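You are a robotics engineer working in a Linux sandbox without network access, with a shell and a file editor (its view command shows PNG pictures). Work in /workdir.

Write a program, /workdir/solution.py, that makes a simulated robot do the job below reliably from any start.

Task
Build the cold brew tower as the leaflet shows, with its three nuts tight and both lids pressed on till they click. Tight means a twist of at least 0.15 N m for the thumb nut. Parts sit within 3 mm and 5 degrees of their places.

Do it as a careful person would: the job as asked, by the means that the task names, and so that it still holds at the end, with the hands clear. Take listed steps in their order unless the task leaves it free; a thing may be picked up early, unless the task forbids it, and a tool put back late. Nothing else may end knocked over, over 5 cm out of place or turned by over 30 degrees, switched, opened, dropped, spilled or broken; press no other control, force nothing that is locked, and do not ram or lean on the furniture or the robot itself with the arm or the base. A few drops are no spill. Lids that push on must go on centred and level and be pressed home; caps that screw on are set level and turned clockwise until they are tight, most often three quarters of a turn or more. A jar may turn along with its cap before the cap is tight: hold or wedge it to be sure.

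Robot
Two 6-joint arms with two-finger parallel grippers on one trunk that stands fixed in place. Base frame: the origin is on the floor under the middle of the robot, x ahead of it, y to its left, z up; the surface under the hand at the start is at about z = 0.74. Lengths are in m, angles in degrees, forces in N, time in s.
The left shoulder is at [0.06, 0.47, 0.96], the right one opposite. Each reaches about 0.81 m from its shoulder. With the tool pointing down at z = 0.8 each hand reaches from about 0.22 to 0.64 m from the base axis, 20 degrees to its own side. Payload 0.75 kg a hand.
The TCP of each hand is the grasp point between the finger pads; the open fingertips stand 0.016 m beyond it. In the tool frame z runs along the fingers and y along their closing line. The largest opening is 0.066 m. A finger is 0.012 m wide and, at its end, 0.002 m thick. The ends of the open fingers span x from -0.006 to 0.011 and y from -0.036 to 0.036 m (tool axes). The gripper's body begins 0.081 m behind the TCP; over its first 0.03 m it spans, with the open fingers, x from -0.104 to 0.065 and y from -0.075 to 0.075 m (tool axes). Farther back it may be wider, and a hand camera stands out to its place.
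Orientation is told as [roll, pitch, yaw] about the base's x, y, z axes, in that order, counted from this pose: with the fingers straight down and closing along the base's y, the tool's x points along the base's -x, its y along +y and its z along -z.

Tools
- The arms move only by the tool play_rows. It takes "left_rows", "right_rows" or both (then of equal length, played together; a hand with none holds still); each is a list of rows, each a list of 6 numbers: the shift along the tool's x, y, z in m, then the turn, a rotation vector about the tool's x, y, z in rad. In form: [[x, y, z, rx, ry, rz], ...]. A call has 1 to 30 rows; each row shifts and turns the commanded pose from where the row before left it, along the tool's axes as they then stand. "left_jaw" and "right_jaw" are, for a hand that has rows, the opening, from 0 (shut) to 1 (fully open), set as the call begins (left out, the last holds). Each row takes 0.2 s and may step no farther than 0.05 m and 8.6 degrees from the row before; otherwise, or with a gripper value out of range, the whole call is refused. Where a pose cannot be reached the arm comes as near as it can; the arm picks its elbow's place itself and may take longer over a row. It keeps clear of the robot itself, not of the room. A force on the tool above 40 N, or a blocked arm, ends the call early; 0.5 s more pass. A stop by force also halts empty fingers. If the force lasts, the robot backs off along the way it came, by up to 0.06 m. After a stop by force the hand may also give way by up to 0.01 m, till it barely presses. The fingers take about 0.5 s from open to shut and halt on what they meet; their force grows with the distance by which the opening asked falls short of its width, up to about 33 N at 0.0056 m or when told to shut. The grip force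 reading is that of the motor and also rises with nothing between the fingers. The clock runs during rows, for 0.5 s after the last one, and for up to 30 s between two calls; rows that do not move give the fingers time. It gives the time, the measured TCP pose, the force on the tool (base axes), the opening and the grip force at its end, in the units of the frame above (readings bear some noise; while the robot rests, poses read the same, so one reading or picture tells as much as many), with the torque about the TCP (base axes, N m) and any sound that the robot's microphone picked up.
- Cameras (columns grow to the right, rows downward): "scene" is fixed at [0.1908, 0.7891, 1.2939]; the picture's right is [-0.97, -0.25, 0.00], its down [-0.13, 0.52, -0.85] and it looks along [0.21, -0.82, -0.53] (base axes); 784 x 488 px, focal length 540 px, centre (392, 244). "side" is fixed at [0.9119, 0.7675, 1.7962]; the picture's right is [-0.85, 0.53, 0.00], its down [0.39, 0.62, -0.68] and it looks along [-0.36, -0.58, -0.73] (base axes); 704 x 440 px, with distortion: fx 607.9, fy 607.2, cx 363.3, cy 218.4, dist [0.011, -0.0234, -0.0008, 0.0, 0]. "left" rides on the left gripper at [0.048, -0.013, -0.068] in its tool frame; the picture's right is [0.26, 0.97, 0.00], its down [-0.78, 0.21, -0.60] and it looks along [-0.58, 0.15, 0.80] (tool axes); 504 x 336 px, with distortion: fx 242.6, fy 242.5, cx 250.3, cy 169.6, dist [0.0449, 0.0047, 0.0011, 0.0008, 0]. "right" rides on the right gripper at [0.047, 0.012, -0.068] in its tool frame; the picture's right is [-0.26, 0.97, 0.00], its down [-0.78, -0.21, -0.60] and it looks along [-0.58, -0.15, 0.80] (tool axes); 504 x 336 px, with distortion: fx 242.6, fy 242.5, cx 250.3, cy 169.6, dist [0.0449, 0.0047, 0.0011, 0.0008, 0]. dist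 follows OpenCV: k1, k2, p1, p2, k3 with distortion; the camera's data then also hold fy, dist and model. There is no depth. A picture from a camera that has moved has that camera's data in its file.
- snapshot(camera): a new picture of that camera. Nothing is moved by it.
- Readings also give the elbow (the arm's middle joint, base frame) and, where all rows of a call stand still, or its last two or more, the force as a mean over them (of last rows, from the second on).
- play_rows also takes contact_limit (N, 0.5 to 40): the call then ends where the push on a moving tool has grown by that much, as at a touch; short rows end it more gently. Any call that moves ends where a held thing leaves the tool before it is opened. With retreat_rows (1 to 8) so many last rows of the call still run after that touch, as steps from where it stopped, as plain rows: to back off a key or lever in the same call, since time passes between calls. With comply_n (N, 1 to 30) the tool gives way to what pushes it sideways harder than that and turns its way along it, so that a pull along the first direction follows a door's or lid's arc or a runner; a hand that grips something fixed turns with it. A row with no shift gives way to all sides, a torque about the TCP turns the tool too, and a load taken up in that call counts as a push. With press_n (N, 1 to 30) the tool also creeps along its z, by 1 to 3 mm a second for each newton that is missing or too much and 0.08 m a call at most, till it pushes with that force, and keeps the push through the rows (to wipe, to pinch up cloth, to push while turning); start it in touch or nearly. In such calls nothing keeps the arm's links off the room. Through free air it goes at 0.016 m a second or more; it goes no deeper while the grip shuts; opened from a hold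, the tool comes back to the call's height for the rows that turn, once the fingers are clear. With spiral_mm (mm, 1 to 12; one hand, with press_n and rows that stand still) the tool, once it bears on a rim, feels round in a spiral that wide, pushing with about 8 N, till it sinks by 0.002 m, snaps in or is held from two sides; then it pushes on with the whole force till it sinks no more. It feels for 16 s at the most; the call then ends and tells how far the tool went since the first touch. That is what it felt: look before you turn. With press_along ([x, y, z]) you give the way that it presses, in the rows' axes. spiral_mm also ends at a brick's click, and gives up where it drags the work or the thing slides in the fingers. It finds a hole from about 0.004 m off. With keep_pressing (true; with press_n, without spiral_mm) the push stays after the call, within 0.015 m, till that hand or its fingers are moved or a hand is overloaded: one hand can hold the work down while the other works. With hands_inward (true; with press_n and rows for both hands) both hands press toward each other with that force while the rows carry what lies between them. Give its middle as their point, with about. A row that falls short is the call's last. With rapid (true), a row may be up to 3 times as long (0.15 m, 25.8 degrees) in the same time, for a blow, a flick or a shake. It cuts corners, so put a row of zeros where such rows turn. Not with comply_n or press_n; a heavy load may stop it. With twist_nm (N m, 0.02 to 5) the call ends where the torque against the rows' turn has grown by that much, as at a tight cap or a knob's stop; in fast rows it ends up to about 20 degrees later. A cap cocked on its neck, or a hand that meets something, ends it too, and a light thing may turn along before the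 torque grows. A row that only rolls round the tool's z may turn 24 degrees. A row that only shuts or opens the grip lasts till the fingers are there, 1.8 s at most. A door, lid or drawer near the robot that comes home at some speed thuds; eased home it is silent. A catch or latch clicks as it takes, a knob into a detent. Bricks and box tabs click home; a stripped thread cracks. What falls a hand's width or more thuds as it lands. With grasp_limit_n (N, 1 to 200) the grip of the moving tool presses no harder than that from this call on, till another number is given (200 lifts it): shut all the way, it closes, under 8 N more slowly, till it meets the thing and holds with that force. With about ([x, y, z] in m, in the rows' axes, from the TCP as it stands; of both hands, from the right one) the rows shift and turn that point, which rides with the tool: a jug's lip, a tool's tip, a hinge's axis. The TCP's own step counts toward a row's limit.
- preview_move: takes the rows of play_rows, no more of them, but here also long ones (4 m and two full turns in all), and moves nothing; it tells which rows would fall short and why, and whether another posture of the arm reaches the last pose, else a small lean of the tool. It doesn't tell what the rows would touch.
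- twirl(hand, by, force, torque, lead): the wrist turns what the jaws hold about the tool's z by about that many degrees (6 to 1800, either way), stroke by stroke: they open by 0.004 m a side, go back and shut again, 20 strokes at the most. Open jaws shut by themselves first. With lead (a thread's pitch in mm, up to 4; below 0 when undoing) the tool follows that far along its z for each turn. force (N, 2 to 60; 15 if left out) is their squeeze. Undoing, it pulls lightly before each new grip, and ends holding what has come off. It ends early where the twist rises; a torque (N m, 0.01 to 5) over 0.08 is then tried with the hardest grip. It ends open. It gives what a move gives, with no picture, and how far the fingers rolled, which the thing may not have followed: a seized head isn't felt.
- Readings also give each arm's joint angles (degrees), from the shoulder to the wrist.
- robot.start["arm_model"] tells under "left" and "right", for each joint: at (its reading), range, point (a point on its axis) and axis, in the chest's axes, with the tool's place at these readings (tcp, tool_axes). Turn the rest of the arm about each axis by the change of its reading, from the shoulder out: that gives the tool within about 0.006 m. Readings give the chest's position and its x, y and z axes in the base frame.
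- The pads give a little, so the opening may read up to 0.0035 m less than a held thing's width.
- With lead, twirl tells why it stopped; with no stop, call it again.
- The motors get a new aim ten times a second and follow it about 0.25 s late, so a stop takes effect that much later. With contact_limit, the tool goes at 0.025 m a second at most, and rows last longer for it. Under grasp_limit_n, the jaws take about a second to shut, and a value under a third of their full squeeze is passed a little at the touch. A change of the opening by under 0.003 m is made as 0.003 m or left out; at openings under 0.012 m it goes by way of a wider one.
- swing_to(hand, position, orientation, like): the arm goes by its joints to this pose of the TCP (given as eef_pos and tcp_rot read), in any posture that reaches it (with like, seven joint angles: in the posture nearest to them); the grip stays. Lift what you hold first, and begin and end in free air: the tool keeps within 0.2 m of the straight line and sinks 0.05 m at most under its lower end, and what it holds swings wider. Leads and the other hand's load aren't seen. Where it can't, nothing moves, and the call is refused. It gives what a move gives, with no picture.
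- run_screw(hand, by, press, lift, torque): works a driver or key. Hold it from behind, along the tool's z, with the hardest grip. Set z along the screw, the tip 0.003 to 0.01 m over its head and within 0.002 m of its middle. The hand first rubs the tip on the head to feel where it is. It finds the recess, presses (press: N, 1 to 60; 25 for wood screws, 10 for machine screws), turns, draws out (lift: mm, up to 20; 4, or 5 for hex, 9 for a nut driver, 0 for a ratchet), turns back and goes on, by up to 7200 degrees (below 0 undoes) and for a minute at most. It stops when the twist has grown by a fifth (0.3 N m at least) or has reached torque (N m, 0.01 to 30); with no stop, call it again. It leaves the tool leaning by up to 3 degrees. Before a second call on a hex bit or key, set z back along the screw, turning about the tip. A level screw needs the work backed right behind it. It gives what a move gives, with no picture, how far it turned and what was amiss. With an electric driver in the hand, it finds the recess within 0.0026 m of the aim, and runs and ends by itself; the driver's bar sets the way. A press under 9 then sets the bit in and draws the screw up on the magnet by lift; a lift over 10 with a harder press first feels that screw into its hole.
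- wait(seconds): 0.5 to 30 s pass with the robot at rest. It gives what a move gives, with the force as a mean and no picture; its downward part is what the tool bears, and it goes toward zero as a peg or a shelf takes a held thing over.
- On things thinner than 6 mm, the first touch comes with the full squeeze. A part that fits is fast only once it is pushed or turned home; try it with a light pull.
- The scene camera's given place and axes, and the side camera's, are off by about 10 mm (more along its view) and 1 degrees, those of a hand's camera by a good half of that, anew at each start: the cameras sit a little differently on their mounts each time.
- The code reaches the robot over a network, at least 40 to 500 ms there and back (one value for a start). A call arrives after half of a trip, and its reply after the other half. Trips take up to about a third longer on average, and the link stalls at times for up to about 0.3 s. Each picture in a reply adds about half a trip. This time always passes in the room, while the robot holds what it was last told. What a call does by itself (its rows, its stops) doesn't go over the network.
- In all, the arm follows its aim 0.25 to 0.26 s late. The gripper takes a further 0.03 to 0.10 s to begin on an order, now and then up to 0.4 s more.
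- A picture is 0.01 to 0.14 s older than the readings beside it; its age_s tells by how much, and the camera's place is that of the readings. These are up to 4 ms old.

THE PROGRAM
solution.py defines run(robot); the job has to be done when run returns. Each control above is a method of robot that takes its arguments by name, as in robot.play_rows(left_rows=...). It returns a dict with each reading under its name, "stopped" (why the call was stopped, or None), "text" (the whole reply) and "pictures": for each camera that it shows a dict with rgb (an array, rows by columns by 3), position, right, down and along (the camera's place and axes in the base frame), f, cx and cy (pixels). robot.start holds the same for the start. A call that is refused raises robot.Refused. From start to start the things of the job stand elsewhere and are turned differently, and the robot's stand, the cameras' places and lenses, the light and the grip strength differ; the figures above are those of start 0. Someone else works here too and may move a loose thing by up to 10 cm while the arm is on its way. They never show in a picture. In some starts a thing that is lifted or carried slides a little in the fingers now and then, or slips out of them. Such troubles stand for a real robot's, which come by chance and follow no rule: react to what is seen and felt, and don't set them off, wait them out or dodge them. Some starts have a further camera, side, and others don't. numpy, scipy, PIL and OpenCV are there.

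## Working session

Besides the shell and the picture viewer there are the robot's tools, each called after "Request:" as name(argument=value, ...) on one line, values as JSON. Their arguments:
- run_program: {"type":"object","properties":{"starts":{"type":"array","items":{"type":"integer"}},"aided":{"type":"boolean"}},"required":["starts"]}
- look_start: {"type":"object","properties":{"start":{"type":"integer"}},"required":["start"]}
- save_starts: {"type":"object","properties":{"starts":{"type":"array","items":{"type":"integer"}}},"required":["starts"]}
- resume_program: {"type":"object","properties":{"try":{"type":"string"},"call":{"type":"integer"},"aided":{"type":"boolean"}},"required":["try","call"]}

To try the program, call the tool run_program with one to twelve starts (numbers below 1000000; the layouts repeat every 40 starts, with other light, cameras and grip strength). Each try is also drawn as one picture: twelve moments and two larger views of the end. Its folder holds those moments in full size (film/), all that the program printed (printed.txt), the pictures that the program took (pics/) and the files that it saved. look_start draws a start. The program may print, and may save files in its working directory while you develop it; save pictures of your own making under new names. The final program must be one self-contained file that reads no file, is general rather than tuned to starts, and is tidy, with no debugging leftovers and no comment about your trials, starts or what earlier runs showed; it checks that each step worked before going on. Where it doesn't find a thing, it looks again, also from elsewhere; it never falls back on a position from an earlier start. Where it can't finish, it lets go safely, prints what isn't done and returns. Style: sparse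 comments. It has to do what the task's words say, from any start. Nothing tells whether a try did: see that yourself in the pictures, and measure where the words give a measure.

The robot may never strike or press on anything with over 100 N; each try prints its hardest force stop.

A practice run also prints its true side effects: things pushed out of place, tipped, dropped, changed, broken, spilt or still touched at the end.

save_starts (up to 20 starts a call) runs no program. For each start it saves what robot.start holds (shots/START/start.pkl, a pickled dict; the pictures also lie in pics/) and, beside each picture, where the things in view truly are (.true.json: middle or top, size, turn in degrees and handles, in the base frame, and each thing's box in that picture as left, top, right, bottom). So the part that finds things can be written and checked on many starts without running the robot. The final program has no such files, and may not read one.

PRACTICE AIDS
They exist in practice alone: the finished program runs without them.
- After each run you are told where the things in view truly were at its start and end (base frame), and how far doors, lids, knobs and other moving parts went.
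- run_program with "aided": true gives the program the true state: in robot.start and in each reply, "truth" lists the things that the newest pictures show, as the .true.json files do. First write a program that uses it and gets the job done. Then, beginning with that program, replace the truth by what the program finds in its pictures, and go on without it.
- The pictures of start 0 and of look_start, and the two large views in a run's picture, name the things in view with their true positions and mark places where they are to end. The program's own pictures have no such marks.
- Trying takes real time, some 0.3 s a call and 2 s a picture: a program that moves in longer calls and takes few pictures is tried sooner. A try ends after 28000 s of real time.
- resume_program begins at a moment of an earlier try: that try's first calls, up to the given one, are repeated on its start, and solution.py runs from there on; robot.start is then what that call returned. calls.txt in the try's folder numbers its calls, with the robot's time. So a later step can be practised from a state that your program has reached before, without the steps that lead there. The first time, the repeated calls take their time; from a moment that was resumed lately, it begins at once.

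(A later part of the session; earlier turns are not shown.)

```bash
cd /workdir; sed -n 262,456p src/k_tower.py
```

```text
            arm.settle(shifted(tool, (step.entry + 0.004) * UP), 0.5 * MM, 6, holes)
            was = load.place - self.target(step)[:3, 3]  #D
            arm.line(shifted(tool, shallow * UP), 0.025)
            if deep < shallow and self.astray_by(load, step)[1] < inside + 1.2 * MM:
                arm.line(shifted(tool, deep * UP), 0.025)
            say('probed', was * 1000, (load.place - self.target(step)[:3, 3] - step.entry * UP) * 1000, arm.force)  #D
            if self.astray_by(load, step)[1] < inside + 2 * MM:
                self.gauge(arm, step, sorted(postures, key=lambda q: np.abs(q - watcher.q).max()))
            beside, above, slant = self.astray_by(load, step)
            say('in?', np.array([beside * 1000, (above - step.entry) * 1000, np.degrees(slant)]))  #D
            highest = above + min(load.shape.radius, 0.055) * max(slant - DEG, 0)
            if beside < 4 * MM and highest < inside + 0.85 * MM * (attempt > 0 and beside < 2.3 * MM) or self.snapped():
                return
            arm.line(shifted(tool, (step.entry + 0.01) * UP), 0.04)
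        raise Awkward(f"the {step.name} doesn't go in")

    def lower(self, arm, step):
        """Lowers the load in stages, and eases it where it sticks."""
        load = arm.load
        for _ in range(4):
            _, goal, _, short = self.way_in(arm, self.target(step), arm.pose)
            say('short', short) if short else 0  #D
            for height in spaced(max(self.astray_by(load, step)[1], short - MM), short - 1.5 * MM, 0.04)[1:]:
                arm.line(shifted(goal, height * UP), 0.04)
                say('lower', round(height * 1000), (load.place - self.target(step)[:3, 3] - height * UP) * 1000, arm.force)  #D
                if self.astray_by(load, step)[1] > height + 7 * MM:
                    break
            if self.astray_by(load, step)[1] < 6 * MM + self.slide_for(load, self.target(step)) or self.snapped():
                return
            arm.line(shifted(arm.pose, 3 * MM * UP), 0.025)
            self.gauge(arm, step)
        raise Trouble(f"the {step.name} sticks on its way down")

    def hangs(self, part, step, views):
        """Looks for a part all along its way in, and leaning on its mate's rim; tells whether it is there."""
        poses, guesses = [frame(None, height * UP) for height in spaced(0.006, step.entry + 0.006, 0.009)], []
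        for slant, side in itertools.product(np.radians([8, 16, 24]), np.radians(range(0, 360, 40))) if step.mate != "base" else ():
            poses.append(frame(from_rotvec(slant * heading(side)), slant * part.shape.radius * UP))
        for pose in poses:
            part.seat = self.target(step) @ pose
            fit(part, views, self.things, 1.8 * IN_TOWER)
            guesses.append((likeness(part, views, self.things, 0.7 * IN_TOWER), part.seat))
        score, seat = max(guesses, key=lambda guess: guess[0])
        part.seat = seat if score > 0.82 else self.target(step)
        say('hangs', round(score, 2), (seat[:3, 3] - self.target(step)[:3, 3]) * 1000, np.degrees(lean(seat)), np.sort([g[0] for g in guesses])[::-1][:8])  #D
        return score > 0.82

    def sits(self, arm, part, step, play=3 * MM):
        """Looks whether a part that was let go is in its place."""
        slants, views = (20, 40, 55) if part.name == "filter" else (45, 60, 75), []
        part.seat, part.astray = self.target(step), False
        for watcher, count in ((arm.partner, 1), (arm, 1), (arm, 2)):
            views += self.watch(watcher, part, count, slants)
            if watcher is arm:
                self.confirm_tower(views)
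                part.seat = self.target(step)
                score = likeness(part, views, self.things, IN_TOWER)
                beside, above, slant = self.astray_by(part, step)
                off = inverse(self.target(step)) @ part.pose; say('CHECK', part.name, round(score, 2), off[:3, 3] * 1000, np.degrees(off[:2, 2])); keep('check', views, [part, self.mate(step)], self)  #D
                if score > 0.55 and beside < (3.3 if step.name == "coaster" else 4.5) * MM and above < play and slant < 3 * DEG:
                    shift = (part.place - self.target(step)[:3, 3]) * [1, 1, 0]
                    part.seat = shifted(self.target(step), shift * min(1, 1.5 * MM / (beside + 1e-9)))
                    return True
        if self.snapped():
            part.seat = self.target(step)
            return True
        part.astray = score < 0.55 and not self.hangs(part, step, views)
        return False

    def placed(self, step):
        """The part of a step, if it already sits in its place."""
        for part in self.loose(step.name):
            if not part.holder and self.astray_by(part, step)[0] < 0.012 and self.sits(self.nearest_arm(part.place), part, step):
                return part

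    def add(self, step):
        part = self.placed(step)
        if not part:
            arm = self.fetch(step.name, self.target(step))
            part = arm.load
            self.insert(arm, step)
            self.lower(arm, step)
            self.let_go(arm, self.start_thread(arm, part) if step.name == "nut" else ())
            if not self.sits(arm, part, step):
                raise Trouble(f"the {part.name} isn't in its place")
        self.built.append(part)

    def pushes(self, step):
        """The ways to push the coaster home between two rods: mark, arm, direction from the base, first and last pose."""
        base = self.built[0]
        for arm, tilt, gap in itertools.product(self.arms, np.radians([45, 52]), np.radians([60, 180, 300])):
            seat = touching(arm, tilt, np.array([-2, 0, 16]) * MM) @ frame(None, [0.025, 0, -0.014])
            end = frame(turn(2, gap + np.pi), step.place) @ inverse(seat)
            start, space = shifted(end, 0.063 * heading(gap)), self.space(arm, self.loose("coaster"), width=0.016, other=False)
            mark = min(way_down(space, base.pose @ end, 0).mark, way_down(space, base.pose @ start, 0.07).mark)
            yield mark, arm, heading(gap), start, end

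    def push(self, arm, start, end):
        base = self.built[0]
        self.park(arm.partner)
        arm.jaws(0.016)
        self.travel(arm, joints(arm.hand, shifted(base.pose @ start, 0.05 * UP)))
        self.confirm_tower([arm.look()])
        arm.line(base.pose @ start)
        arm.settle(base.pose @ start, 0.8 * MM, 3)
        arm.way_out = (inverse(end) @ start)[:3, 3]
        arm.line(base.pose @ end, 0.025)
        self.back_out(arm)
        arm.line(shifted(arm.pose, 0.05 * UP))

    def lay_coaster(self, step):
        """The open hand doesn't pass between the rods, so the coaster is set on the plate and pushed into its recess."""
        if not any(part.holder or self.in_tower(part.place) for part in self.loose("coaster")):
            self.stand()
        for part in self.loose("coaster"):
            if part.astray:
                self.search(part)
        coaster = next((part for part in self.loose("coaster") if not part.holder and self.in_tower(part.place)), None)
        if not coaster:
            side = max(self.pushes(step), key=lambda push: push[0] + 0.3 * (push[1] is self.right))[2]
            beside = Step("coaster", "base", 0.048 * side + 0.022 * UP, 0)
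            arm = self.fetch("coaster", self.target(beside))
            coaster = arm.load
            self.bring(arm, beside)
            self.gauge(arm, beside)
            tool = aligned(arm.pose, coaster, self.target(beside))
            arm.settle(shifted(tool, 0.005 * UP), MM, 3, PAD)
            arm.line(tool, 0.025)
            self.let_go(arm)
        off = carry(inverse(self.target(step)), coaster.place)
        _, arm, _, start, end = max(self.pushes(step), key=lambda push: (
            round(push[2] @ off, 6), push[0] + 0.3 * (push[1] is self.right and push[0] > 0.25)))
        self.push(arm, start, end)
        if not self.sits(arm, coaster, step):
            raise Trouble("the coaster isn't in its place")
        self.built.append(coaster)

    def press(self):
        """Presses a lid home with the fingertips, harder and harder till it snaps."""
        lid, ways = self.built[-1], []
        top = frame(None, lid.shape.height * UP)
        for arm, tilt in itertools.product(self.arms, np.radians([0, 9, 11, 13, 20, 30, 45, 60])):
            space = self.space(arm, [lid], width=0.022, other=False)
            way = best_way(space, lid.pose @ top, touching(arm, tilt, FINGERTIP), self.rise_over((lid.pose @ top)[:3, 3]))
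            ways.append((min(way.mark, 0.5) + 0.5 * np.cos(tilt) + 0.05 * way.mark, way, arm))
        _, way, arm = max(ways, key=lambda entry: entry[0])
        say('press', arm.hand, round(way.mark, 2), round(np.degrees(lean(way.tool @ frame(DOWN)))))  #D
        if way.mark < 0.05:
            raise Trouble(f"no way to press the {lid.name}")
        tool = inverse(lid.pose) @ way.tool
        self.park(arm.partner)
        arm.jaws(0.022)
        self.travel(arm, way.path[0])
        self.confirm_tower([arm.look()])
        tool = lid.pose @ tool
        arm.line(shifted(tool, (arm.pose[2, 3] - tool[2, 3]) * UP))
        arm.line(shifted(tool, 0.008 * UP))
        arm.settle(shifted(tool, 0.005 * UP), 0.8 * MM, 4)
        for force in range(3, 37, 3):
            arm.bear(shifted(tool, -MM * UP), FINGERTIP + arm.fingers, force)
            say('force', force, (carry(arm.pose, FINGERTIP) - carry(tool, FINGERTIP)) * 1000, arm.force, arm.heard)  #D
            if self.snapped() or norm(arm.force) > 34:
                break
        arm.line(shifted(tool, 0.01 * UP), 0.03)
        self.get_clear(arm)

    def close(self, step):
        self.add(step)
        try:
            if not self.snapped():
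                self.press()
        finally:
            lid = self.built.pop()
        if not self.snapped():
            raise Trouble(f"the {lid.name} doesn't snap on")
        self.built.append(lid)

    def draw_by_lid(self, lid, within):
        """Tells whether the beaker stands in the middle; if it doesn't, draws it there by its lid."""
        base, coaster, beaker = self.built
        views = self.watch(self.nearest_arm(lid.place), lid, 2, (30, 45, 60))
        self.confirm_tower(views)
        lid.seat = shifted(beaker.seat, LEAFLET[2].place)
        seen = likeness(lid, views, self.things, STANDING) > 0.55
        off = (lid.place - beaker.place) * [1, 1, 0] * seen
        beaker.seat = shifted(beaker.seat, off)
        lid.seat, middle = shifted(beaker.seat, LEAFLET[2].place), (base.place + coaster.place) / 2
        off = (lid.place - middle) * [1, 1, 0]
        say('MIDDLE', seen, off * 1000, (lid.place - base.place) * 1000); keep('middle', views, [lid], self)  #D
        if not seen or norm(off) < within:
            return seen
        mark, grip, way, arm = self.best_plan(lid, shifted(lid.pose, -off))
        say('middle plan', arm.hand, round(mark, 2), grip and grip.aside)  #D
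        if mark > 0.15:
            was = lid.seat
```

```bash
cd /workdir; cat src/j_hands.py
```

```text
# ---------------------------------------------------------------- handling parts

STANDING = np.array([2.5 * MM, 2.5 * MM, 1.5 * MM, 0, 0, 3 * DEG])
LEANING = np.array([0, 0, 0, 2 * DEG, 2 * DEG, 0])
BETWEEN_ARMS = np.repeat([2.5 * MM, 0.35 * DEG], 3)
PER_VIEW = np.repeat([1.2 * MM, 0.2 * DEG], 3)
SLIDES = [(0, 1), (0, 2.5), (12 * DEG, 1.5), (-12 * DEG, 1.5), (26 * DEG, 1.5), (-26 * DEG, 1.5), (0, 5)]


def surface(thing):
    return thing.outside[::1 + len(thing.shape.skin) // 30]


def share_of(found, sought):
    return found.sum() / max(sought.sum(), 1)


def at_rest(thing):
    return STANDING + LEANING * (thing.name == "needle" or lean(thing.pose) > DEG)


class Hands(Bench):
    """Looking closely, taking parts up and setting them down."""

    def viewpoints(self, arm, centre, count, slants, distances, gain, shun=()):
        """One or two postures whose views together leave least doubt; gain gives a view's information matrix."""
        space, pool = self.space(arm), []
        for azimuth, slant, distance in itertools.product(range(0, 360, 15), slants, distances):
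            q = joints(arm.hand, sighting(arm, centre, azimuth * DEG, slant * DEG, distance, low=self.rng.uniform(12, 21) * DEG))
            fresh = q is not None and all(np.abs(q - other).max() > 14 * DEG for other in shun)
            if fresh and comfort(q[None]) > 0.3 and space.clearance(q, False) > 0.022:
                pool.append((q, gain(arm.glimpse(q))))
        if not pool:
            return []
        postures, gains = map(np.array, zip(*pool))
        picks = np.array(list(itertools.combinations(range(len(pool)), min(count, len(pool)))))
        doubt = np.trace(np.linalg.inv(gains[picks].sum(1) + np.eye(gains.shape[1])), axis1=1, axis2=2) + 0.03
        effort = np.abs(postures[picks] - arm.q).max(2).mean(1) + np.ptp(postures[picks], axis=1).max(1)

        @functools.cache
        def reachable(index):
            try:
                return bool(space.route(postures[index], PARKED[arm.hand], False))
            except NoWay:
                return False

        order = np.argsort(doubt * (1 + 0.1 * effort) * self.rng.uniform(1, 1.1, len(picks)))
        say('viewpoints', len(pool), 'doubt', round(doubt[order[0]], 3), 'best', round(doubt.min(), 3)) if gains.shape[1] > 3 else 0  #D
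        return next((list(postures[pick]) for pick in picks[order] if all(map(reachable, pick))), [])

    def views_from(self, arm, postures):
        views = []
        for q in sorted(postures, key=lambda q: np.abs(q - arm.q).max()):
            with contextlib.suppress(NoWay):
                if np.abs(q - arm.q).max() > 1.5 * DEG:
                    self.travel(arm, q)
                else:
                    arm.wait(0.8)
                views.append(arm.look())
        return views

    def watch(self, arm, thing, count, slants):
        """Views that tell where a thing is."""
        probes, others = surface(thing), set(self.known()) - {thing}

        def gain(view):
            ray = probes.mean(0) - view.eye
            return in_sight(view, probes, others).mean() ** 2 * (np.eye(3) - np.outer(unit(ray), unit(ray))) / (ray @ ray)

        arm.open_wide()
        distances = 0.11 + thing.shape.height / 2 + thing.shape.radius + np.array([0.02, 0.06, 0.12, 0.2])
        return self.views_from(arm, self.viewpoints(arm, probes.mean(0), count, slants, distances, gain))

    def nearest_arm(self, place):
        return min(self.arms, key=lambda arm: norm(place - SHOULDER[arm.hand]))

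    def in_tower(self, place):
        return norm(place[:2] - self.built[0].place[:2]) < 0.09

    def inspect(self, thing):
        """Close views of a loose part, which is searched for if it has moved."""
        for enough in (0.7, 0.62, 0.55):
            if thing.astray:
                self.search(thing)
            arm = self.nearest_arm(thing.place)
            self.park(arm.partner)
            steep = thing.fallen or not (thing.shape.glass or self.in_tower(thing.place))
            if not self.in_tower(thing.place):
                self.unseen = [(*thing.place[:2], 0, 0.1, 0, thing.top - 0.015)]
            views = self.watch(arm, thing, 2, (25, 40, 55) if steep else (45, 60, 70))
            self.unseen, was = [], thing.seat
            score = likeness(thing, views, self.things, at_rest(thing))
            say('inspect', thing.name, round(score, 2), (thing.place - was[:3, 3]) * 1000, thing.place * 1000); keep('inspect', views, [thing], self)  #D
            if score > enough:
                return views
            thing.seat, thing.astray = was, True
        raise Trouble(f"the {thing.name} can't be made out")

    def rise_over(self, place):
        """How far a part has to be lifted from a place to be clear of what is round it."""
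        if not self.in_tower(place):
            return 0.07
        return max(part.top for part in self.built) + 0.014 - place[2]

    def slide_for(self, thing, target):
        """How far a part may be left to go by itself: a shelf far down the rods, or the needle onto its side."""
        return 0.036 * (thing.name == "shelf" and self.rise_over(target[:3, 3]) > 0.1 or thing.name == "needle" and lean(target) > 1)

    def plan(self, arm, thing, target):
        """The grip with which an arm best takes a part and brings it to a target: mark, grip and way down to the part."""
        best, shelf = (0.0, None, None), thing.name == "shelf"
        bottom = thing.outside[:, 2].min()
        floor = bottom - (0.01 if bottom > self.built[0].place[2] + 0.011 else 2 * MM * thing.fallen)
        pad = PAD + 3 * MM * UP * (thing.fallen and not thing.shape.glass)
        for grip in grips_for(thing):
            here = self.space(arm, [thing], width=self.opening(thing, grip), other=False)
            there = self.space(arm, [thing], width=min(grip.opening, grip.width + 7 * MM), other=False)
            for tilt, spin in itertools.product(grip.tilts, range(0, 120, 5 if shelf else 120)):
                seat = seat_in(arm, grip, tilt, pad) @ frame(turn(2, spin * DEG))
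                put = best_way(there, target, seat, self.rise_over(target[:3, 3]), shelf, self.slide_for(thing, target))
                worth = put.mark * grip.worth
                if worth > best[0]:
                    take = best_way(here, thing.pose, seat, self.rise_over(thing.place), shelf)
                    mark = min(worth, 0.8 * take.mark + 0.2 * worth, 1.25 * take.mark)
                    if mark > best[0] and lowest(arm, take.tool, self.opening(thing, grip)) > floor:
                        best = mark, grip, take
        return best

    def opening(self, thing, grip):
        return min(grip.opening, grip.width + (9 if self.in_tower(thing.place) else 12 if thing.fallen else 30) * MM)

    def reach_for(self, arm, thing, seat, views):
        """Puts the open fingers round a part, after a last look from just above it; tells whether they got down."""
        rise = thing.top - carry(thing.pose @ inverse(seat), PAD)[2] + 0.02
        arm.line(shifted(thing.pose @ inverse(seat), rise * UP))
        view, was = arm.look(), thing.seat
        share, _ = fit(thing, [view], self.things, at_rest(thing))
        score = likeness(thing, [view, *views], self.things, 0.5 * at_rest(thing))
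        say('last look', round(share, 2), round(score, 2), (thing.place - was[:3, 3]) * 1000); keep('last', [view], [thing], self)  #D
        if share < (0.2 if thing.shape.glass else 0.35) or score < 0.5:
            thing.seat = was
            raise Trouble(f"the {thing.name} has moved")
        goal = thing.pose @ inverse(seat)
        arm.settle(shifted(goal, (rise - 0.009) * UP), 0.7 * MM, 4, PAD)
        arm.line(goal, 0.04)
        for _ in range(3):
            miss = carry(arm.pose, PAD) - carry(goal, PAD)
            say('reach', miss * 1000, arm.force)  #D
            blocked = arm.force[2] > 9 - 2.5 * (miss[2] > 1.2 * MM)
            if blocked or norm(miss * [1, 1, 0.7]) < 1.2 * MM:
                break
            arm.settle(goal, 0.0, 1)
        return not blocked

    def grasp(self, arm, thing, grip, way, views):
        seat, opening = inverse(way.tool) @ thing.pose, self.opening(thing, grip)
        self.park(arm.partner)
        arm.jaws(opening)
        self.travel(arm, way.path[0])
        caught = self.reach_for(arm, thing, seat, views) or self.reach_for(arm, thing, seat, [])
        if caught:
            arm.jaws(0, grip.force)
            say('grip', round(arm.width * 1000, 1), (carry(arm.pose, PAD) - carry(thing.pose @ inverse(seat), PAD)) * 1000)  #D
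            caught = max(grip.width - 4.5 * MM, 0.7 * MM) < arm.width < grip.width + 2.5 * MM
        if not caught:
            arm.snags.append(arm.pose)
            arm.jaws(opening)
            raise Trouble(f"the {thing.name} wasn't caught")
        if thing.name == "shelf" and thing.home is None:
            thing.home = thing.place
        thing.seat = inverse(arm.pose) @ thing.pose
        thing.seat[1, 3] = (thing.seat[1, 3] + seat[1, 3]) / 2
        thing.holder, arm.load, arm.grip = arm, thing, grip

    def take(self, arm, thing, grip, way, views):
        self.grasp(arm, thing, grip, way, views)
        arm.line(shifted(arm.pose, self.rise_over(thing.place) * UP), 0.06)
        self.regard(arm, arm.look())

    def regard(self, arm, own, others=()):
        """Measures how a part sits in the hand and moves the other arm's views onto it; gives the plays used, if it succeeds."""
        load, views, fits = arm.load, [own, *others], []
        undo, usual = remember([load, *others]), 0.5 if load.shape.glass else 0.85
        pitch_shows = bool(others) or load.shape.radius > 0.01
        was = load.seat  #D
        for pitch, scale in (slide for slide in SLIDES if pitch_shows or not slide[0]):
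            load.seat = frame(turn(1, pitch), PAD) @ shifted(load.seat, -PAD)
            plays = [Play(load, scale * in_hand(load) * [1, 1, 1, 1, pitch_shows, 1]), Play(load, BETWEEN_ARMS, others)]
            seek(plays[:1], [load], [own], self.things)
            if others:
                seek([Play(load, in_hand(load) * [0, 0, 0, 0.7, 1.6, 0.7]), plays[1]], [load], others, self.things)
                seek(plays[:1], [load], [own], self.things, [0.3 / scale])
            for view in others:
                plays.append(Play(load, PER_VIEW, [view]))
                seek(plays[-1:], [load], [view], self.things, [0.8])
            found, sought = refine(plays, [load], views, self.things)
            marks = (found[0] / usual + 5) / (sought[0] + 5)
            cost = 0.004 * sum(norm(play.used) ** 2 for play in plays) + 0.02 * scale + 0.15 * abs(pitch)
            fits.append((marks.mean() - cost, marks.min(), plays, remember([load, *others])))
            undo()
            if marks.min() > 0.85:
                break
        _, worst, plays, redo = max(fits, key=lambda entry: entry[0])
        if worst > 0.55:
            redo()
        d = inverse(was) @ load.seat; say('in hand', len(fits), np.array([f[0] for f in fits]), round(worst, 2), sought[0], 'pad', (carry(inverse(d), carry(inverse(was), PAD)) - carry(inverse(was), PAD)) * -1000, 'foot', d[:3, 3] * 1000, np.degrees(to_rotvec(load.seat[:3, :3] @ was[:3, :3].T)), round(arm.width * 1000, 1), 'arms', plays[1].used[:3] * 2.5); others or keep('hand', views, [load], self)  #D
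        return plays if worst > 0.55 else []

    def way_in(self, arm, target, tool=None):
        """The way down that brings the load to a target: the best one, or the one near a pose of the tool."""
        load, rise, slide = arm.load, self.rise_over(target[:3, 3]), self.slide_for(arm.load, target)
        space = self.space(arm, width=min(arm.grip.opening, arm.width + 7 * MM), load=False, other=False)
        if tool is None:
            return best_way(space, target, load.seat, rise, load.name == "shelf", slide)
        return way_down(space, aligned(tool, load, target), rise, slide)

    def let_go(self, arm, back=()):
        """Opens the fingers a little and draws them straight up and off the part."""
        load, pose = arm.load, arm.load.pose
        arm.unload(pose)
        arm.jaws(min(arm.grip.opening, arm.width + 9 * MM))
        if len(back):
            arm.follow(back)
        arm.line(shifted(arm.pose, 0.012 * UP), 0.04)
        clear = max(load.top, load.place[2] + self.rise_over(load.place) - 0.014) + 0.028
        arm.line(shifted(arm.pose, max(clear - arm.pose[2, 3], 0.01) * UP))
        arm.ahead = []

    def places_for(self, thing, radius):
        """Free places where a part may be set down, some way apart, the nearest first."""
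        spots, places = self.free_spots(radius + 0.02, [thing]), []
        if thing.home is not None and self.room_at(thing.home[None], [thing])[0] > radius:
            places.append(thing.home)
        for spot in spots[np.argsort(norm(spots - thing.place))]:
            if all(norm(spot - place) > 0.03 for place in places):
                places.append(spot)
        return places[:16]

    def rests_for(self, thing):
        """The poses in which a part may be stood on the table, and those in which it may be laid on it."""
        shape, upright = thing.shape, turn(2, bearing(thing.pose[:, 0]))
        return ([frame(upright, place) for place in self.places_for(thing, shape.radius) if thing.name != "needle"],
                [shifted(lying(thing.name, bearing(SHOULDER[self.nearest_arm(place).hand] - place)), place)
                 for place in self.places_for(thing, max(shape.radius, shape.height / 2)) if thing.name in FALLEN])

    def set_down(self, arm, wished=()):
        load = arm.load
        turns = range(0, 120, 10 if load.name == "shelf" else 120)
        for least, rest in (pair for rests in (wished, *self.rests_for(load)) for pair in itertools.product((0.6, 0.2), rests)):
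            way = max((self.way_in(arm, rest @ frame(turn(2, angle * DEG))) for angle in turns), key=lambda way: way.mark)
            if way.mark > least:
                target = way.tool @ load.seat
                self.travel(arm, way.path[0])
                arm.ahead = way.path
                others = self.watch(arm.partner, load, 1, (60, 75))
                self.regard(arm, arm.look(), others)
                way = self.way_in(arm, target, way.tool)
            if way.mark > least:
                self.make_room(arm, way.path)
                arm.line(shifted(way.tool, (way.short + 0.008) * UP))
                arm.line(shifted(way.tool, (way.short - 1.5 * MM) * UP), 0.025)
                self.let_go(arm)
                load.seat = frame(target[:3, :3], [*load.place[:2], target[2, 3]])
                say('set down', load.name, load.place * 1000, round(np.degrees(lean(target))))  #D
                return
        raise Trouble(f"no place to set the {load.name} down")

    def best_plan(self, thing, target):
        return max(((*self.plan(arm, thing, target), arm) for arm in self.arms), key=lambda plan: plan[0])

    def relay(self, thing, target, views):
        """Moves a part to a pose from which it can be brought to its target."""
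        was, options = thing.seat, []
        for rests in self.rests_for(thing):
            for rest in rests[:6 if thing.fallen else None]:
                if sum(option[0] > 0.4 for option in options) > 1:
                    break
                thing.seat = rest
                onward, thing.seat = self.best_plan(thing, target)[0], was
                if onward > 0.25:
                    mark, *plan = self.best_plan(thing, rest)
                    options.append((min(mark, onward), rest, plan))
        mark, rest, plan = max(options, key=lambda option: option[0], default=(0, None, None))
        say('relay', thing.name, mark, mark and (rest[:3, 3], lean(rest) / DEG))  #D
        if mark < 0.15:
            raise Trouble(f"no grip for the {thing.name}")
        grip, way, arm = plan
        self.take(arm, thing, grip, way, views)
        self.set_down(arm, [rest])

    def loose(self, name):
        return [thing for thing in self.things if thing.name == name and thing not in self.built]

    def fetch(self, name, target):
        """Takes a loose part up so that it can be brought to a target; gives the arm that holds it."""
        for thing in self.loose(name):
            if thing.holder:
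                return thing.holder
        for _ in range(3):
            if not self.loose(name):
                self.take_stock(target[:3, 3], 2.0, 18)
            loose = self.loose(name)
            for thing in sorted(loose, key=lambda thing: norm(thing.place - target[:3, 3]) - thing.astray):
                views = self.inspect(thing)
                mark, grip, way, arm = self.best_plan(thing, target)
                say('plan', name, arm.hand, round(mark, 2), grip and (round(grip.aside, 4), round(np.degrees(lean(way.tool @ frame(DOWN)))), round(grip.height, 4), np.degrees(way.path[-1]).round()))  #D
                if mark > 0.25:
                    self.take(arm, thing, grip, way, views)
                    return arm
            if loose:
                self.relay(thing, target, views)
        raise Trouble(f"no {name} can be had")

    def back_out(self, arm):
        """Leaves a place that was entered from the side."""
        if arm.way_out is not None:
            goal, arm.way_out = arm.pose @ frame(None, arm.way_out), None
            arm.line(goal, 0.05)

    def get_clear(self, arm):
        """Draws an arm up out of a tight place, as far as it must or can."""
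        pose, path, space = arm.pose, [arm.q], Space(arm, [], self.leaflet)
        low, room = arm.load.place if arm.load else pose[:3, 3] - 0.016 * UP, min(space.clearance(arm.q), 0.012)
        for height in np.arange(0.005, self.rise_over(low) if self.in_tower(low) else 0.86 - pose[2, 3], 0.005):
            q = joints(arm.hand, shifted(pose, height * UP), path[-1])
            if q is None or leeway(q) < min(leeway(path[0]), 0) - DEG or space.clearance(q) < room - 2 * MM:
                break
            path.append(q)
        if len(path) > 1:
            arm.follow(path[1:], 0.05)
```

```bash
cd /workdir; cat src/i_grips.py src/e_parts.py
```

```text
# ---------------------------------------------------------------- choosing grips

PAD = np.array([2.5, 0, 10]) * MM
Grip = collections.namedtuple("Grip", "aside height width opening force tilts worth", defaults=[0] * 7)
Way = collections.namedtuple("Way", "mark tool path short", defaults=[0.0])


def grips(aside, height, width, opening, force, tilts, worth=1.0):
    """Ways to hold a part: where the pads' middle lies from its axis and above its foot, and the jaws' widths, in mm."""
    return [Grip(side * MM, height * MM, width * MM, opening * MM, force, np.radians(tilts), worth) for side in {aside, -aside}]


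GRIPS = {"coaster": grips(0, 12, 58.4, 66, 12, range(30, 56, 5)),
         "beaker": (grips(0, 46, 50.5, 64, 12, range(70, 81, 5)) + grips(0, 52, 50.5, 64, 12, (70, 80), 0.8)
                    + grips(23.5, 58.5, 4, 16, 15, (40, 45, 50), 0.55) + grips(23.5, 60.5, 4, 16, 15, (55, 60), 0.45)),
         "brown lid": grips(15.5, 18, 21, 29, 20, range(9, 14)) + grips(0, 15, 51.8, 66, 15, (20, 35, 50)),
         "cup": (grips(0, 48, 46, 60, 12, range(65, 81, 5)) + grips(0, 57, 46, 60, 12, (60, 70, 80), 0.8)
                 + grips(21.5, 62.5, 4, 16, 15, (40, 45, 50), 0.55) + grips(21.5, 64.5, 4, 16, 15, (55, 60), 0.45)),
         "filter": grips(0, 57, 12.6, 30, 15, range(20, 71, 10)),
         "sleeve": grips(0, 74, 18, 36, 20, range(35, 76, 10)) + grips(0, 84, 18, 36, 20, range(35, 76, 10), 0.8),
         "shelf": (grips(42, 1.5, 52, 66, 200, (5, 10, 15, 22, 28)) + grips(42, 4, 52, 66, 200, (3, 35), 0.75)
                   + grips(42, 8.5, 52, 66, 200, (5, 20, 35), 0.4)),
         "nut": grips(0, 10.2, 25, 42, 15, range(0, 51, 10)),
         "tank": grips(0, 54, 58, 66, 12, range(20, 66, 10)),
         "pale lid": grips(0, 15, 59.8, 66, 20, range(15, 56, 10)),
         "needle": grips(0, 86, 16, 34, 15, range(20, 71, 10))}


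def grips_for(thing):
    usual = GRIPS[thing.name]
    return usual + [usual[0]._replace(tilts=np.radians(range(45, 141, 10)), worth=0.7)] * int(thing.fallen)


def seat_in(arm, grip, tilt, pad=PAD):
    """The pose in the tool of a part that is held upright."""
    axes = aim(0.0, tilt)
    return inverse(frame(axes, [0, grip.aside, grip.height] - axes @ (pad + arm.fingers)))


def lowest(arm, tool, opening):
    return carry(tool, arm.body(True, opening, False)[-1])[:, 2].min()


def comfort(path):
    """About 1 for a path that stays well off the joints' ends, the stretched elbow and the straight wrist."""
    bent = np.abs(path[:, 4]).min() * (np.ptp(np.sign(path[:, 4])) == 0)
    return min(((path - LOWEST) / [10, 10, 18, 10, 10, 10]).min(), ((HIGHEST - path) / [10, 7, 10, 10, 10, 10]).min(),
               (bent - 8 * DEG) / 12) / DEG


def way_down(space, tool, rise, slide=0.0):
    """The tool's way straight down to a pose, or short of it where the load may slide the rest.

    Its mark is above 0 where it will do and about 1 where it is good."""
    path = trace(space.hand, shifted(tool, spaced(rise, 0, 0.06)[:, None] * UP))
    if path is None or comfort(path) < 0 or abs(tool[2, 1]) > 0.27:
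        return Way(-9.0, tool, None)
    ease, above, ways = min(comfort(path), 1.5), min(map(space.clearance, path[::-1][1:3]), default=1), []
    snags = sum(np.less(apart(tool, snag), [0.03, 35 * DEG]).all() for snag in space.snags)
    for short in np.arange(0, slide + MM, 0.012):
        room = min(above, space.clearance(joints(space.hand, shifted(tool, short * UP), path[-1]))) / (9 * MM)
        mark = min(ease, room, 1) * (1 + 0.1 * (ease + min(room, 2) - np.abs(path[:, 3]).max() / 2 - 4 * abs(tool[2, 1])))
        ways.append(Way(mark * 0.55**snags * (1 - short / 0.14), tool, path, short))
        if room >= min(ease, above / (9 * MM), 1):
            break
    return max(ways, key=lambda way: way.mark)


def best_way(space, pose, seat, rise, threefold=False, slide=0.0):
    """The best way down to a part that is to sit so in the tool, over the turns that leave the part the same."""
    def best(turns):
        ways = [way_down(space, tool, rise, slide) for tool in pose @ frame(turn(2, np.radians(turns))) @ inverse(seat)]
        return max(zip(ways, turns), key=lambda pair: pair[0].mark)

    way, angle = best(range(0, 360, 120 if threefold else 6))
    return way if threefold or not -0.3 < way.mark < 1 else best(range(angle - 4, angle + 5))[0]


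def aligned(tool, load, target):
    """The pose near the tool's in which it holds its load at the target."""
    spin = bearing((inverse(target) @ tool @ load.seat)[:, 0])
    return target @ frame(turn(2, spin - wrap(spin, 120 * DEG) * (load.name == "shelf"))) @ inverse(load.seat)


def in_hand(thing):
    """The twists by which a held thing may differ from what is known."""
    back = inverse(thing.seat)
    shifts, turns = back[:3, :3] * [1.5 * MM, MM, 1.5 * MM], back[:3, :3] * [1.2 * DEG, 3 * DEG, 1.2 * DEG]
    return np.block([[shifts, np.cross(carry(back, PAD), turns.T).T], [np.zeros((3, 3)), turns]])


# ---------------------------------------------------------------- parts

class Shape:
    """Upright rings (x, y, inner radius, outer radius, low, high), and the edges by which they are seen.

    rims are circles (x, y, radius, height), walls are cylinders (x, y, radius, low, high) seen by their outline."""

    def __init__(self, rings, rims, walls, opaque):
        self.rings, self.rims = np.reshape(rings, (-1, 6)), np.reshape(rims, (-1, 4))
        self.walls, self.opaque = np.reshape(walls, (-1, 5)), np.reshape(opaque, (-1, 6))
        self.radius, self.height = self.rings[:, [3, 5]].max(0, initial=0)
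        self.glass = not len(self.opaque)

    def __add__(self, other):
        return Shape(*(np.vstack(pair) for pair in zip(self.lists(), other.lists())))

    def lists(self):
        return self.rings, self.rims, self.walls, self.opaque

    def at(self, place):
        x, y, z = place
        return Shape(*(rows + by for rows, by in zip(self.lists(), (
            [x, y, 0, 0, z, z], [x, y, 0, z], [x, y, 0, z, z], [x, y, 0, 0, z, z]))))

    def skin(self):
        return np.array([[x, y, z] + r * heading(a) for x, y, _, r, low, high in self.rings
                         for z in spaced(low, high, 0.012) for a in spaced(0, 2 * np.pi, min(1.6, 0.011 / r))[1:]])


def turned(rings, rims, opaque=None):
    """A round shape, from rings (inner, outer, low, high) and rims (radius, height) in mm; glass has no opaque rings."""
    rings, rims, opaque = (np.pad(np.reshape(rows, (-1, size)) * MM, ((0, 0), (2, 0)))
                           for rows, size in ((rings, 4), (rims, 2), (rings if opaque is None else opaque, 4)))
    return Shape(rings, rims, rings[rings[:, 5] - rings[:, 4] > 4.5 * MM][:, [0, 1, 3, 4, 5]], opaque)


POSTS = np.array([0.055 * heading(k * 120 * DEG) for k in range(3)])
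ROD = turned([(0, 3, 20, 235)], [(2.3, 235)])
PLATE = turned([(0, 75, 4, 16), (30.3, 75, 16, 20)], [(75, 4.3), (75, 20), (30.3, 20), (30.3, 16.5)])
BOARD = turned([(16.7, 68, 0, 8)], [(67.9, 0.2), (67.9, 8), (16.7, 0.3), (16.9, 7.5)],
               [(16.7, 68, 0, 7), (16.7, 48, 7, 8), (62, 68, 7, 8)])
HOLE = turned([], [(3.6, 7), (4.6, 8)], [(4.6, 7, 7, 8)])
SHAPES = {
    "base": sum(map(ROD.at, POSTS), PLATE),
    "shelf": sum(map(HOLE.at, POSTS), BOARD),
    "sleeve": turned([(3.5, 9, 0, 95)], [(8.9, 0.5), (8.8, 95), (4.7, 95)]),
    "nut": turned([(0, 7.8, 0, 4.7), (0, 12.3, 4.7, 13.7), (0, 10.3, 13.7, 17.1)], [(7.8, 0.2), (12.3, 4.8), (12.3, 13.7), (10.3, 17.1)]),
    "coaster": turned([(0, 29, 0, 9.5), (26, 29, 9.5, 13)], [(28.9, 0.5), (28.9, 13), (26, 13), (25.8, 9.7)]),
    "beaker": turned([(0, 25, 0, 3), (23, 25, 3, 60)], [(24.2, 60), (25.1, 40.5), (25.1, 30.3), (25.1, 20), (23.5, 3.5)], []),
    "brown lid": turned([(7.8, 23.2, 0, 10), (7.8, 25.9, 10, 16)], [(23.2, 2.6), (25.9, 10), (25.8, 16), (7.8, 16)]),
    "cup": turned([(0, 15.4, 0, 21), (21, 23, 21, 64)], [(22.4, 64), (22.9, 56), (22.9, 50.2), (22.5, 21.5), (15, 1)], []),
    "filter": turned([(0, 18.5, 0, 4), (0, 2.1, 4, 50), (0, 6.3, 50, 62)], [(18.5, 4.2), (6.3, 49.8), (6.3, 61.3)]),
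    "tank": turned([(0, 15.5, 0, 16), (27, 29.1, 16, 72)], [(28, 72), (29, 58), (29, 54), (29, 50), (29, 46), (28, 16.5)], []),
    "pale lid": turned([(3.2, 27.2, 0, 10), (3.2, 29.9, 10, 16)], [(27.2, 2.6), (29.9, 10), (29.8, 16), (3.2, 16)]),
    "needle": turned([(0, 2.5, 0, 76), (0, 8, 76, 89)], [(8.1, 76), (8, 89)])}
# How far a part may lean when it has fallen over, in degrees, and how high its foot then lies, in mm.
FALLEN = {"beaker": [(90, 25)], "cup": [(90, 23), (68, 14.3)], "tank": [(90, 29), (47, 11.5)], "sleeve": [(90, 9)],
          "nut": [(90, 12.3), (46, 5.6)], "filter": [(102, 18.3)], "needle": [(87, 3.5)]}
YELLOW = {"shelf": 0.45, "sleeve": 0.34, "nut": 0.7, "coaster": 0.33}


def lean(pose):
    return np.arccos(np.clip(pose[2, 2], -1, 1))


def lying(name, angle, kind=0):
    """The pose of a fallen part whose middle is over the origin and whose top points towards an angle."""
    slant, foot = np.multiply(FALLEN[name][kind], [DEG, MM])
    return frame(turn(2, angle) @ turn(1, slant), foot * UP - heading(angle) * np.sin(slant) * SHAPES[name].height / 2)


class Thing:
    """A part, or a stand-in that covers some parts; its seat is its pose in the room, or in the tool that holds it."""

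    def __init__(self, name, seat, shape=None, covers=()):
        self.name, self.seat, self.shape, self.covers = name, seat, shape or SHAPES[name], set(covers)
        self.holder, self.astray, self.home = None, False, None

    @property
    def pose(self):
        return self.holder.pose @ self.seat if self.holder else self.seat

    @property
    def place(self):
        return self.pose[:3, 3]

    @property
    def middle(self):
        return carry(self.pose, self.shape.height / 2 * UP)

    @property
    def fallen(self):
        return lean(self.pose) > 38 * DEG

    @property
    def outside(self):
        return carry(self.pose, self.shape.skin)

    @property
    def top(self):
        return self.outside[:, 2].max()

    def seen_in(self, view):
        return view.tools[self.holder.hand] @ self.seat if self.holder else self.seat

    def rings(self):
        """Upright rings that cover it, even where it leans."""
        if self.astray:
            return np.array([[*self.place[:2], 0, 0.1 + self.shape.radius, 0, TRAY + self.shape.height]])
        x, y, inner, outer, low, high = self.shape.rings.T
        ends = [carry(self.pose, np.column_stack([x, y, z])) for z in (low, high)]
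        lean = norm(self.pose[:2, 2])
        sway, rise = lean * (high - low) / 2, lean * outer
        return np.column_stack([(ends[0] + ends[1])[:, :2] / 2, np.where(inner > 0, inner - sway, -1), outer + sway,
                                np.minimum(*ends)[:, 2] - rise, np.maximum(*ends)[:, 2] + rise])
```

```bash
cd /workdir; grep -n "=====" runs/036_start225/say.txt | head; grep -n "=====" runs/036_start233/say.txt | head; awk '/===== brown lid/{f=1} f' runs/036_start225/say.txt | cut -c1-230 | head -90
```

```text
3:[95 179 296] ===== coaster
30:[185 419 544] ===== beaker
55:[246 544 706] ===== brown lid
3:[95 178 297] ===== coaster
32:[200 440 558] ===== beaker
62:[273 582 750] ===== brown lid
[246 544 706] ===== brown lid
[253 562 721] inspect brown lid 1.09 [-0.32  0.72  2.02] [ 342.45 -262.91  743.12]
[253 562 728] plan brown lid right 0.73 (0.0155, 12, 0.018, array([  30.,   26.,  116.,   11.,   48., -146.]))
[258 580 739] last look 0.99 0.82 [-0.85 -0.55 -1.2 ]
[261 584 743] reach [ 0.16  0.19 -0.1 ] [-3.8 -1.4  1.2]
[262 586 746] grip 18.4 [ 1.86  0.51 -0.12]
[264 589 749] in hand 1 [1.05] 1.07 [118.] pad [ 1.44  0.21 -1.27] foot [ 1.52  0.08 -1.36] [-0.25  0.06  0.34] 18.4 arms [0. 0. 0.]
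[264 589 750] bring 0.68 [[58.0, 29.0, 57.0, 0.0, 82.0, -4.0], [58.0, 36.0, 79.0, 1.0, 54.0, -4.0]]
[266 596 759] viewpoints 62 doubt 0.197 best 0.179
[275 617 799] in hand 7 [0.76 0.71 0.69 0.52 0.62 0.51 0.68] 0.68 [115.  98.  98.] pad [-0.34 -0.1  -0.39] foot [-0.26  0.39  0.01] [ 1.44 -0.81  0.66] 18.1 arms [-0.84  1.03 -3.73]
[275 617 799] gauge 219/312 20/73 318/427 [0.76 0.69 0.78] tower [ 1.57 -1.07  1.59] [-0.    0.01  0.1 ] local [ 0.13 -0.21  0.02] foot [-0.1   0.06 -0.12]
[277 625 808] viewpoints 57 doubt 0.127 best 0.12
[288 657 867] in hand 7 [0.63 0.66 0.6  0.61 0.68 0.43 0.5 ] 0.57 [116. 109. 106.] pad [0.24 0.09 0.06] foot [ 0.19 -0.3  -0.25] [-1.17  0.94 -0.89] 18.1 arms [-1.18 -1.16 -3.17]
[288 657 869] gauge 234/322 171/516 532/762 [0.31 0.91 0.78] tower [-3.25  1.76 -2.5 ] [-0.01  0.01 -0.21] local [ 0.1  -0.28 -0.37] foot [0.01 0.02 0.08]
[288 657 869] off [ 2.2  -5.69 17.23] 1.8 0.74
[292 666 877] probed [ 0.1  -0.41 11.65] [-0.06  0.7  -1.78] [-1.  -0.7  7.1]
[292 666 877] in? [ 0.68 -1.78  0.39]
[296 669 903] in hand 7 [0.78 0.75 0.69 0.6  0.55 0.52 0.43] 0.69 [134. 139.] pad [ 0.17  0.18 -0.62] foot [-0.08  0.53 -0.37] [ 0.63 -0.19 -0.98] 18.1 arms [0.86 1.35 2.21]
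[296 669 904] gauge 149/220 102/321 329/465 [0.62 0.76] tower [ 1.67 -2.15 -0.81] [-0.   -0.06 -0.57] local [ 0.36 -0.58 -0.2 ] foot [-0.09  0.13 -0.11]
[296 669 904] off [-1.88  3.9  21.89] 1.0 0.73
[301 687 912] probed [-0.12 -0.26 11.47] [ 0.56  1.71 -1.65] [-0.9 -0.7  6.9]
[301 687 912] in? [ 1.77 -1.64  0.54]
[313 718 956] in hand 7 [0.76 0.72 0.7  0.64 0.47 0.47 0.68] 0.52 [114.  98. 111.] pad [ 0. -0. -0.] foot [0. 0. 0.] [0. 0. 0.] 18.1 arms [-1.26 -1.23 -3.34]
[313 718 957] gauge 137/325 106/452 452/697 [0.45 0.77 0.65] tower [-4.46  0.49 -3.13] [ 0.03 -0.    2.87] local [-0.08 -0.07 -0.37] foot [0. 0. 0.]
[313 718 958] viewpoints 54 doubt 0.131 best 0.131
[326 746 998] in hand 7 [0.84 0.8  0.73 0.57 0.45 0.56 0.76] 0.76 [118. 101. 129.] pad [ 0.   -0.19  0.8 ] foot [ 0.58 -0.67  0.5 ] [-0.84  1.69  0.32] 18.1 arms [-1.45  2.18 -3.06]
[326 746 1000] gauge 260/349 212/514 689/895 [0.53 0.85 0.81] tower [-0.7   2.73 -0.09] [-0.    0.07  2.38] local [ 0.88  0.01 -0.16] foot [ 0.22 -0.21  0.4 ]
[326 746 1000] off [-1.03 -2.47 27.45] 1.0 0.4
[332 758 1013] probed [-0.22  0.3  12.35] [ 0.22  0.72 -7.78] [0.9 1.  4.4]
[341 772 1042] in hand 7 [0.67 0.71 0.72 0.69 0.54 0.55 0.69] 0.56 [111. 127.  93.] pad [ 0.23 -0.17 -0.18] foot [-0.15 -0.22 -0.26] [-0.4  -0.7  -0.26] 17.8 arms [ 3.09  1.02 -3.57]
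[341 772 1044] gauge 230/345 134/422 624/848 [0.42 0.74 0.9 ] tower [-2.69 -4.34 -1.02] [ 0.03 -0.01  0.12] local [ 0.31  0.77 -0.4 ] foot [-0.23  0.25 -0.23]
[341 772 1044] in? [ 3.97 -7.46  1.23]
[342 777 1049] lower -2 [1.05 1.48 2.43] [-3.1 -4.9  0.5]
[349 791 1068] ODD play_rows {'heard': 'thud'}
[351 793 1071] tower 0.84 [0.85 0.84] [644. 524.] [0.5  1.28 2.27] [ 0.01 -0.03  0.11] 0.29 arms [ 0.37 -1.23  0.68]
[351 793 1071] CHECK brown lid 0.61 [ 1.29  2.64 -0.92] [ 0.27 -0.46]
[351 793 1073] press left 0.64 45
[357 811 1085] tower 0.84 [0.84] [69.] [0.5  0.56 0.87] [-0.03  0.02 -0.47] 0.33 arms [0. 0. 0.]
[360 818 1089] force 3 [ 1.26 -0.95  2.84] [0.  0.2 2.5] 
[361 819 1091] force 6 [-0.94 -0.63 -1.07] [-1.1 -0.5  4.3] 
[362 820 1093] force 9 [-2.84 -1.2  -3.43] [ 1.1 -2.4  8.2] 
[363 822 1095] force 12 [-3.79 -1.04 -3.8 ] [-0.2 -1.4 10.1] 
[364 823 1097] force 15 [-4.21 -1.2  -4.3 ] [-0.9 -1.2 15.1] 
[365 825 1099] force 18 [-4.71 -2.05 -4.69] [ 1.9 -4.6 16.2] 
[366 826 1101] force 21 [-7.16 -3.43 -5.18] [-2.6 -0.5 20.8] 
[367 828 1103] force 24 [-9.93 -4.44 -5.95] [-2.3 -2.8 22.2] 
[368 829 1106] force 27 [-11.28  -5.33  -6.14] [-1.9 -1.4 27.4] 
[369 830 1107] force 30 [-11.49  -5.45  -6.26] [ 0.  -3.5 28.6] 
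[370 832 1109] force 33 [-11.38  -5.6   -6.44] [-0.8 -4.2 34. ] 
[372 838 1114] TROUBLE Trouble("the brown lid doesn't snap on")
[380 859 1127] tower 0.83 [0.81 0.85] [444. 511.] [1.05 0.85 0.35] [-0.03  0.02  0.52] 0.36 arms [-0.01 -0.02 -1.39]
[380 859 1128] tower 0.83 [0.81 0.85] [443. 511.] [-0.    0.04  0.23] [-0.02  0.01 -0.  ] 0.38 arms [-0.01  0.01 -1.2 ]
[380 859 1129] tower 0.83 [0.81 0.85] [443. 511.] [-0.    0.01  0.15] [-0.02  0.01 -0.  ] 0.4 arms [-0.01  0.03 -1.08]
[384 870 1138] tower 0.84 [0.85 0.83] [461. 505.] [-1.1   0.22 -0.26] [0.02 0.02 0.01] 0.4 arms [ 0.02 -0.01 -0.28]
[384 870 1138] CHECK brown lid 0.72 [0.36 1.34 1.25] [-0.55  0.72]
[384 870 1141] press left 0.6 45
[390 885 1151] tower 0.76 [0.76] [68.] [-0.02 -0.47  0.31] [ 0.    0.   -0.28] 0.4 arms [0. 0. 0.]
[394 893 1156] force 3 [ 0.32 -0.35  2.23] [ 1.2 -0.7  2. ] 
[395 895 1158] force 6 [-1.14  0.09 -3.06] [-0.2 -1.   3.7] 
[396 896 1160] force 9 [-1.69  0.81 -5.62] [ 1.6 -2.7  4.8] 
[397 897 1162] force 12 [-3.06  0.71 -5.87] [-1.7 -0.2  7.9] 
[398 899 1164] force 15 [-4.65 -0.1  -7.44] [-0.4 -1.2 11.5] 
[399 900 1166] force 18 [-5.46 -1.13 -7.41] [ 3.5 -4.5 16.5] 
[400 902 1168] force 21 [-5.89 -1.05 -7.53] [ 1.1 -2.3 21.6] 
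[401 903 1170] force 24 [-6.51 -0.74 -7.91] [ 0.1 -2.8 22.6] 
[402 904 1172] force 27 [-7.07 -1.17 -7.81] [-1.7 -0.3 25.1] 
[403 906 1174] force 30 [-7.82 -1.76 -8.08] [-0.6 -2.3 29.1] 
[404 907 1176] force 33 [-8.54 -2.61 -8.21] [ 1.6 -3.8 30.1] 
[405 909 1179] force 36 [-9.35 -2.9  -8.47] [-4.2 -2.  34.2] 
[407 915 1184] TROUBLE Trouble("the brown lid doesn't snap on")
[415 936 1200] tower 0.83 [0.82 0.83] [452. 466.] [1.14 0.55 0.03] [-0.   -0.01  0.31] 0.39 arms [-0.2   0.13 -1.12]
[415 936 1200] tower 0.83 [0.82 0.83] [456. 465.] [-0.09  0.36  0.3 ] [ 0.07  0.01 -0.03] 0.36 arms [-0.27  0.4  -0.89]
[415 936 1201] tower 0.82 [0.82 0.82] [456. 465.] [0.04 0.16 0.13] [0.07 0.   0.  ] 0.33 arms [-0.62 -0.04 -0.17]
[420 951 1212] tower 0.79 [0.81 0.77] [490. 516.] [-0.45 -0.41 -0.19] [ 0.01 -0.01 -0.  ] 0.31 arms [ 1.96 -0.05  1.31]
[420 951 1213] CHECK brown lid 0.69 [ 0.96  3.62 -0.9 ] [-0.62 -1.52]
[420 951 1216] press left 0.62 45
[425 970 1228] tower 0.82 [0.82] [68.] [-0.2  -0.12  0.06] [-0.   -0.   -0.42] 0.31 arms [0. 0. 0.]
[432 981 1235] force 3 [-0.84  0.24  1.42] [-2.2  1.8  1.1] 
[433 983 1237] force 6 [-1.16  1.03 -3.11] [-1.4  1.3  2.1] 
[434 984 1239] force 9 [-2.02  2.16 -7.52] [-0.8  0.6  4.5] 
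[435 986 1241] force 12 [-2.67  1.88 -7.75] [-1.3  0.7  8.5] 
[436 987 1242] force 15 [-2.95  1.6  -8.02] [ 1.8 -2.4 11.1] 
[437 988 1244] force 18 [-3.75  1.03 -8.28] [-1.7 -0.9 16.6] 
[438 990 1246] force 21 [-4.74  0.75 -8.67] [-2.8  0.3 19.8] 
[439 991 1248] force 24 [-5.05  0.32 -8.74] [-2.2  0.4 22.9] 
[440 993 1250] force 27 [-5.14 -0.69 -8.59] [ 1.1 -2.9 28.2] 
[441 994 1252] force 30 [-6.01 -1.8  -8.94] [ 1.  -2.8 30. ] 
[442 996 1254] force 33 [-6.89 -2.37 -8.93] [-0.1 -3.1 32. ] 
[443 997 1257] force 36 [-7.87 -2.65 -9.29] [ 1.6 -5.1 36.1] 
[445 1003 1262] TROUBLE Trouble("the brown lid doesn't snap on")
```

```bash
cd /workdir/dev; cat ks.py; cat lg.sh; OMP_NUM_THREADS=1 python3 ks.py 36:225:351:check
```

```text
# ks.py RUN:START:CALL[:tag[:views]] ... [opts]  : shows the KEEP entries made at those calls
from kv import *
import functools
@functools.cache
def load(r,s):
    d=rd(r,s); L=open(d+'/say.txt').read().split('\n'); L=[l for l in L if l.startswith('[')]
    return anyb(d),pickle.load(open(d+'/keep.pkl','rb')),L
def at(r,s,call,tag=None):
    b,K,L=load(r,s); return [(b,e) for e in K if L[e[0]-1].startswith(f'[{call} ') and (not tag or e[1]==tag)]
if __name__=='__main__':
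    opts=dict(x.split('=') for x in sys.argv[1:] if '=' in x); ims=[];labs=[]
    for x in sys.argv[1:]:
        if '=' in x: continue
        r,s,call,*rest=x.split(':'); tag=rest[0] if rest else None
        for b,e in at(r,s,call,tag)[:1 if tag else None]:
            V,T,O=entry(b,e)
            for k,v in enumerate(V):
                if len(rest)>1 and str(k) not in rest[1]: continue
                if 'full' in opts:
                    im=np.ascontiguousarray(gam(np.ascontiguousarray(v.rgb[...,::-1]),.7))
                    if 'bare' not in opts:
                        for t,col in zip(T,itertools.cycle([(0,255,0),(255,0,255)])):
                            for p in v.project(carry(t.seen_in(v),outline(t,v,T+O)[0])): cv2.circle(im,(int(p[0]*8),int(p[1]*8)),5,col,-1,cv2.LINE_AA,3)
                    ims.append(np.ascontiguousarray(im[::-1,::-1]))
                else: ims.append(overlay(v,[] if 'bare' in opts else T,T[0],size=int(opts.get('size',300)),zoom=float(opts['zoom']) if 'zoom' in opts else None,others=T+O))
                labs.append(f'{s}:{call}.{k} {e[1]} {v.arm.hand[0]}')
    mont(ims,int(opts.get('cols',min(len(ims),3 if 'full' in opts else 4))),'/workdir/pics/m.png',labs)
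#!/bin/sh
# lg.sh RUN START from to [width]
sed 's/np.float64//g; s/array//g' /workdir/runs/0$1_start$2/say.txt | awk -v a=$3 -v b=$4 '/^\[/{n=substr($1,2)+0} {if (n>=a && n<=b) print}' | sed -E 's/^\[([0-9]+) [0-9]+ [0-9]+\]/\1/; s/  +/ /g' | cut -c1-${5:-150}
```

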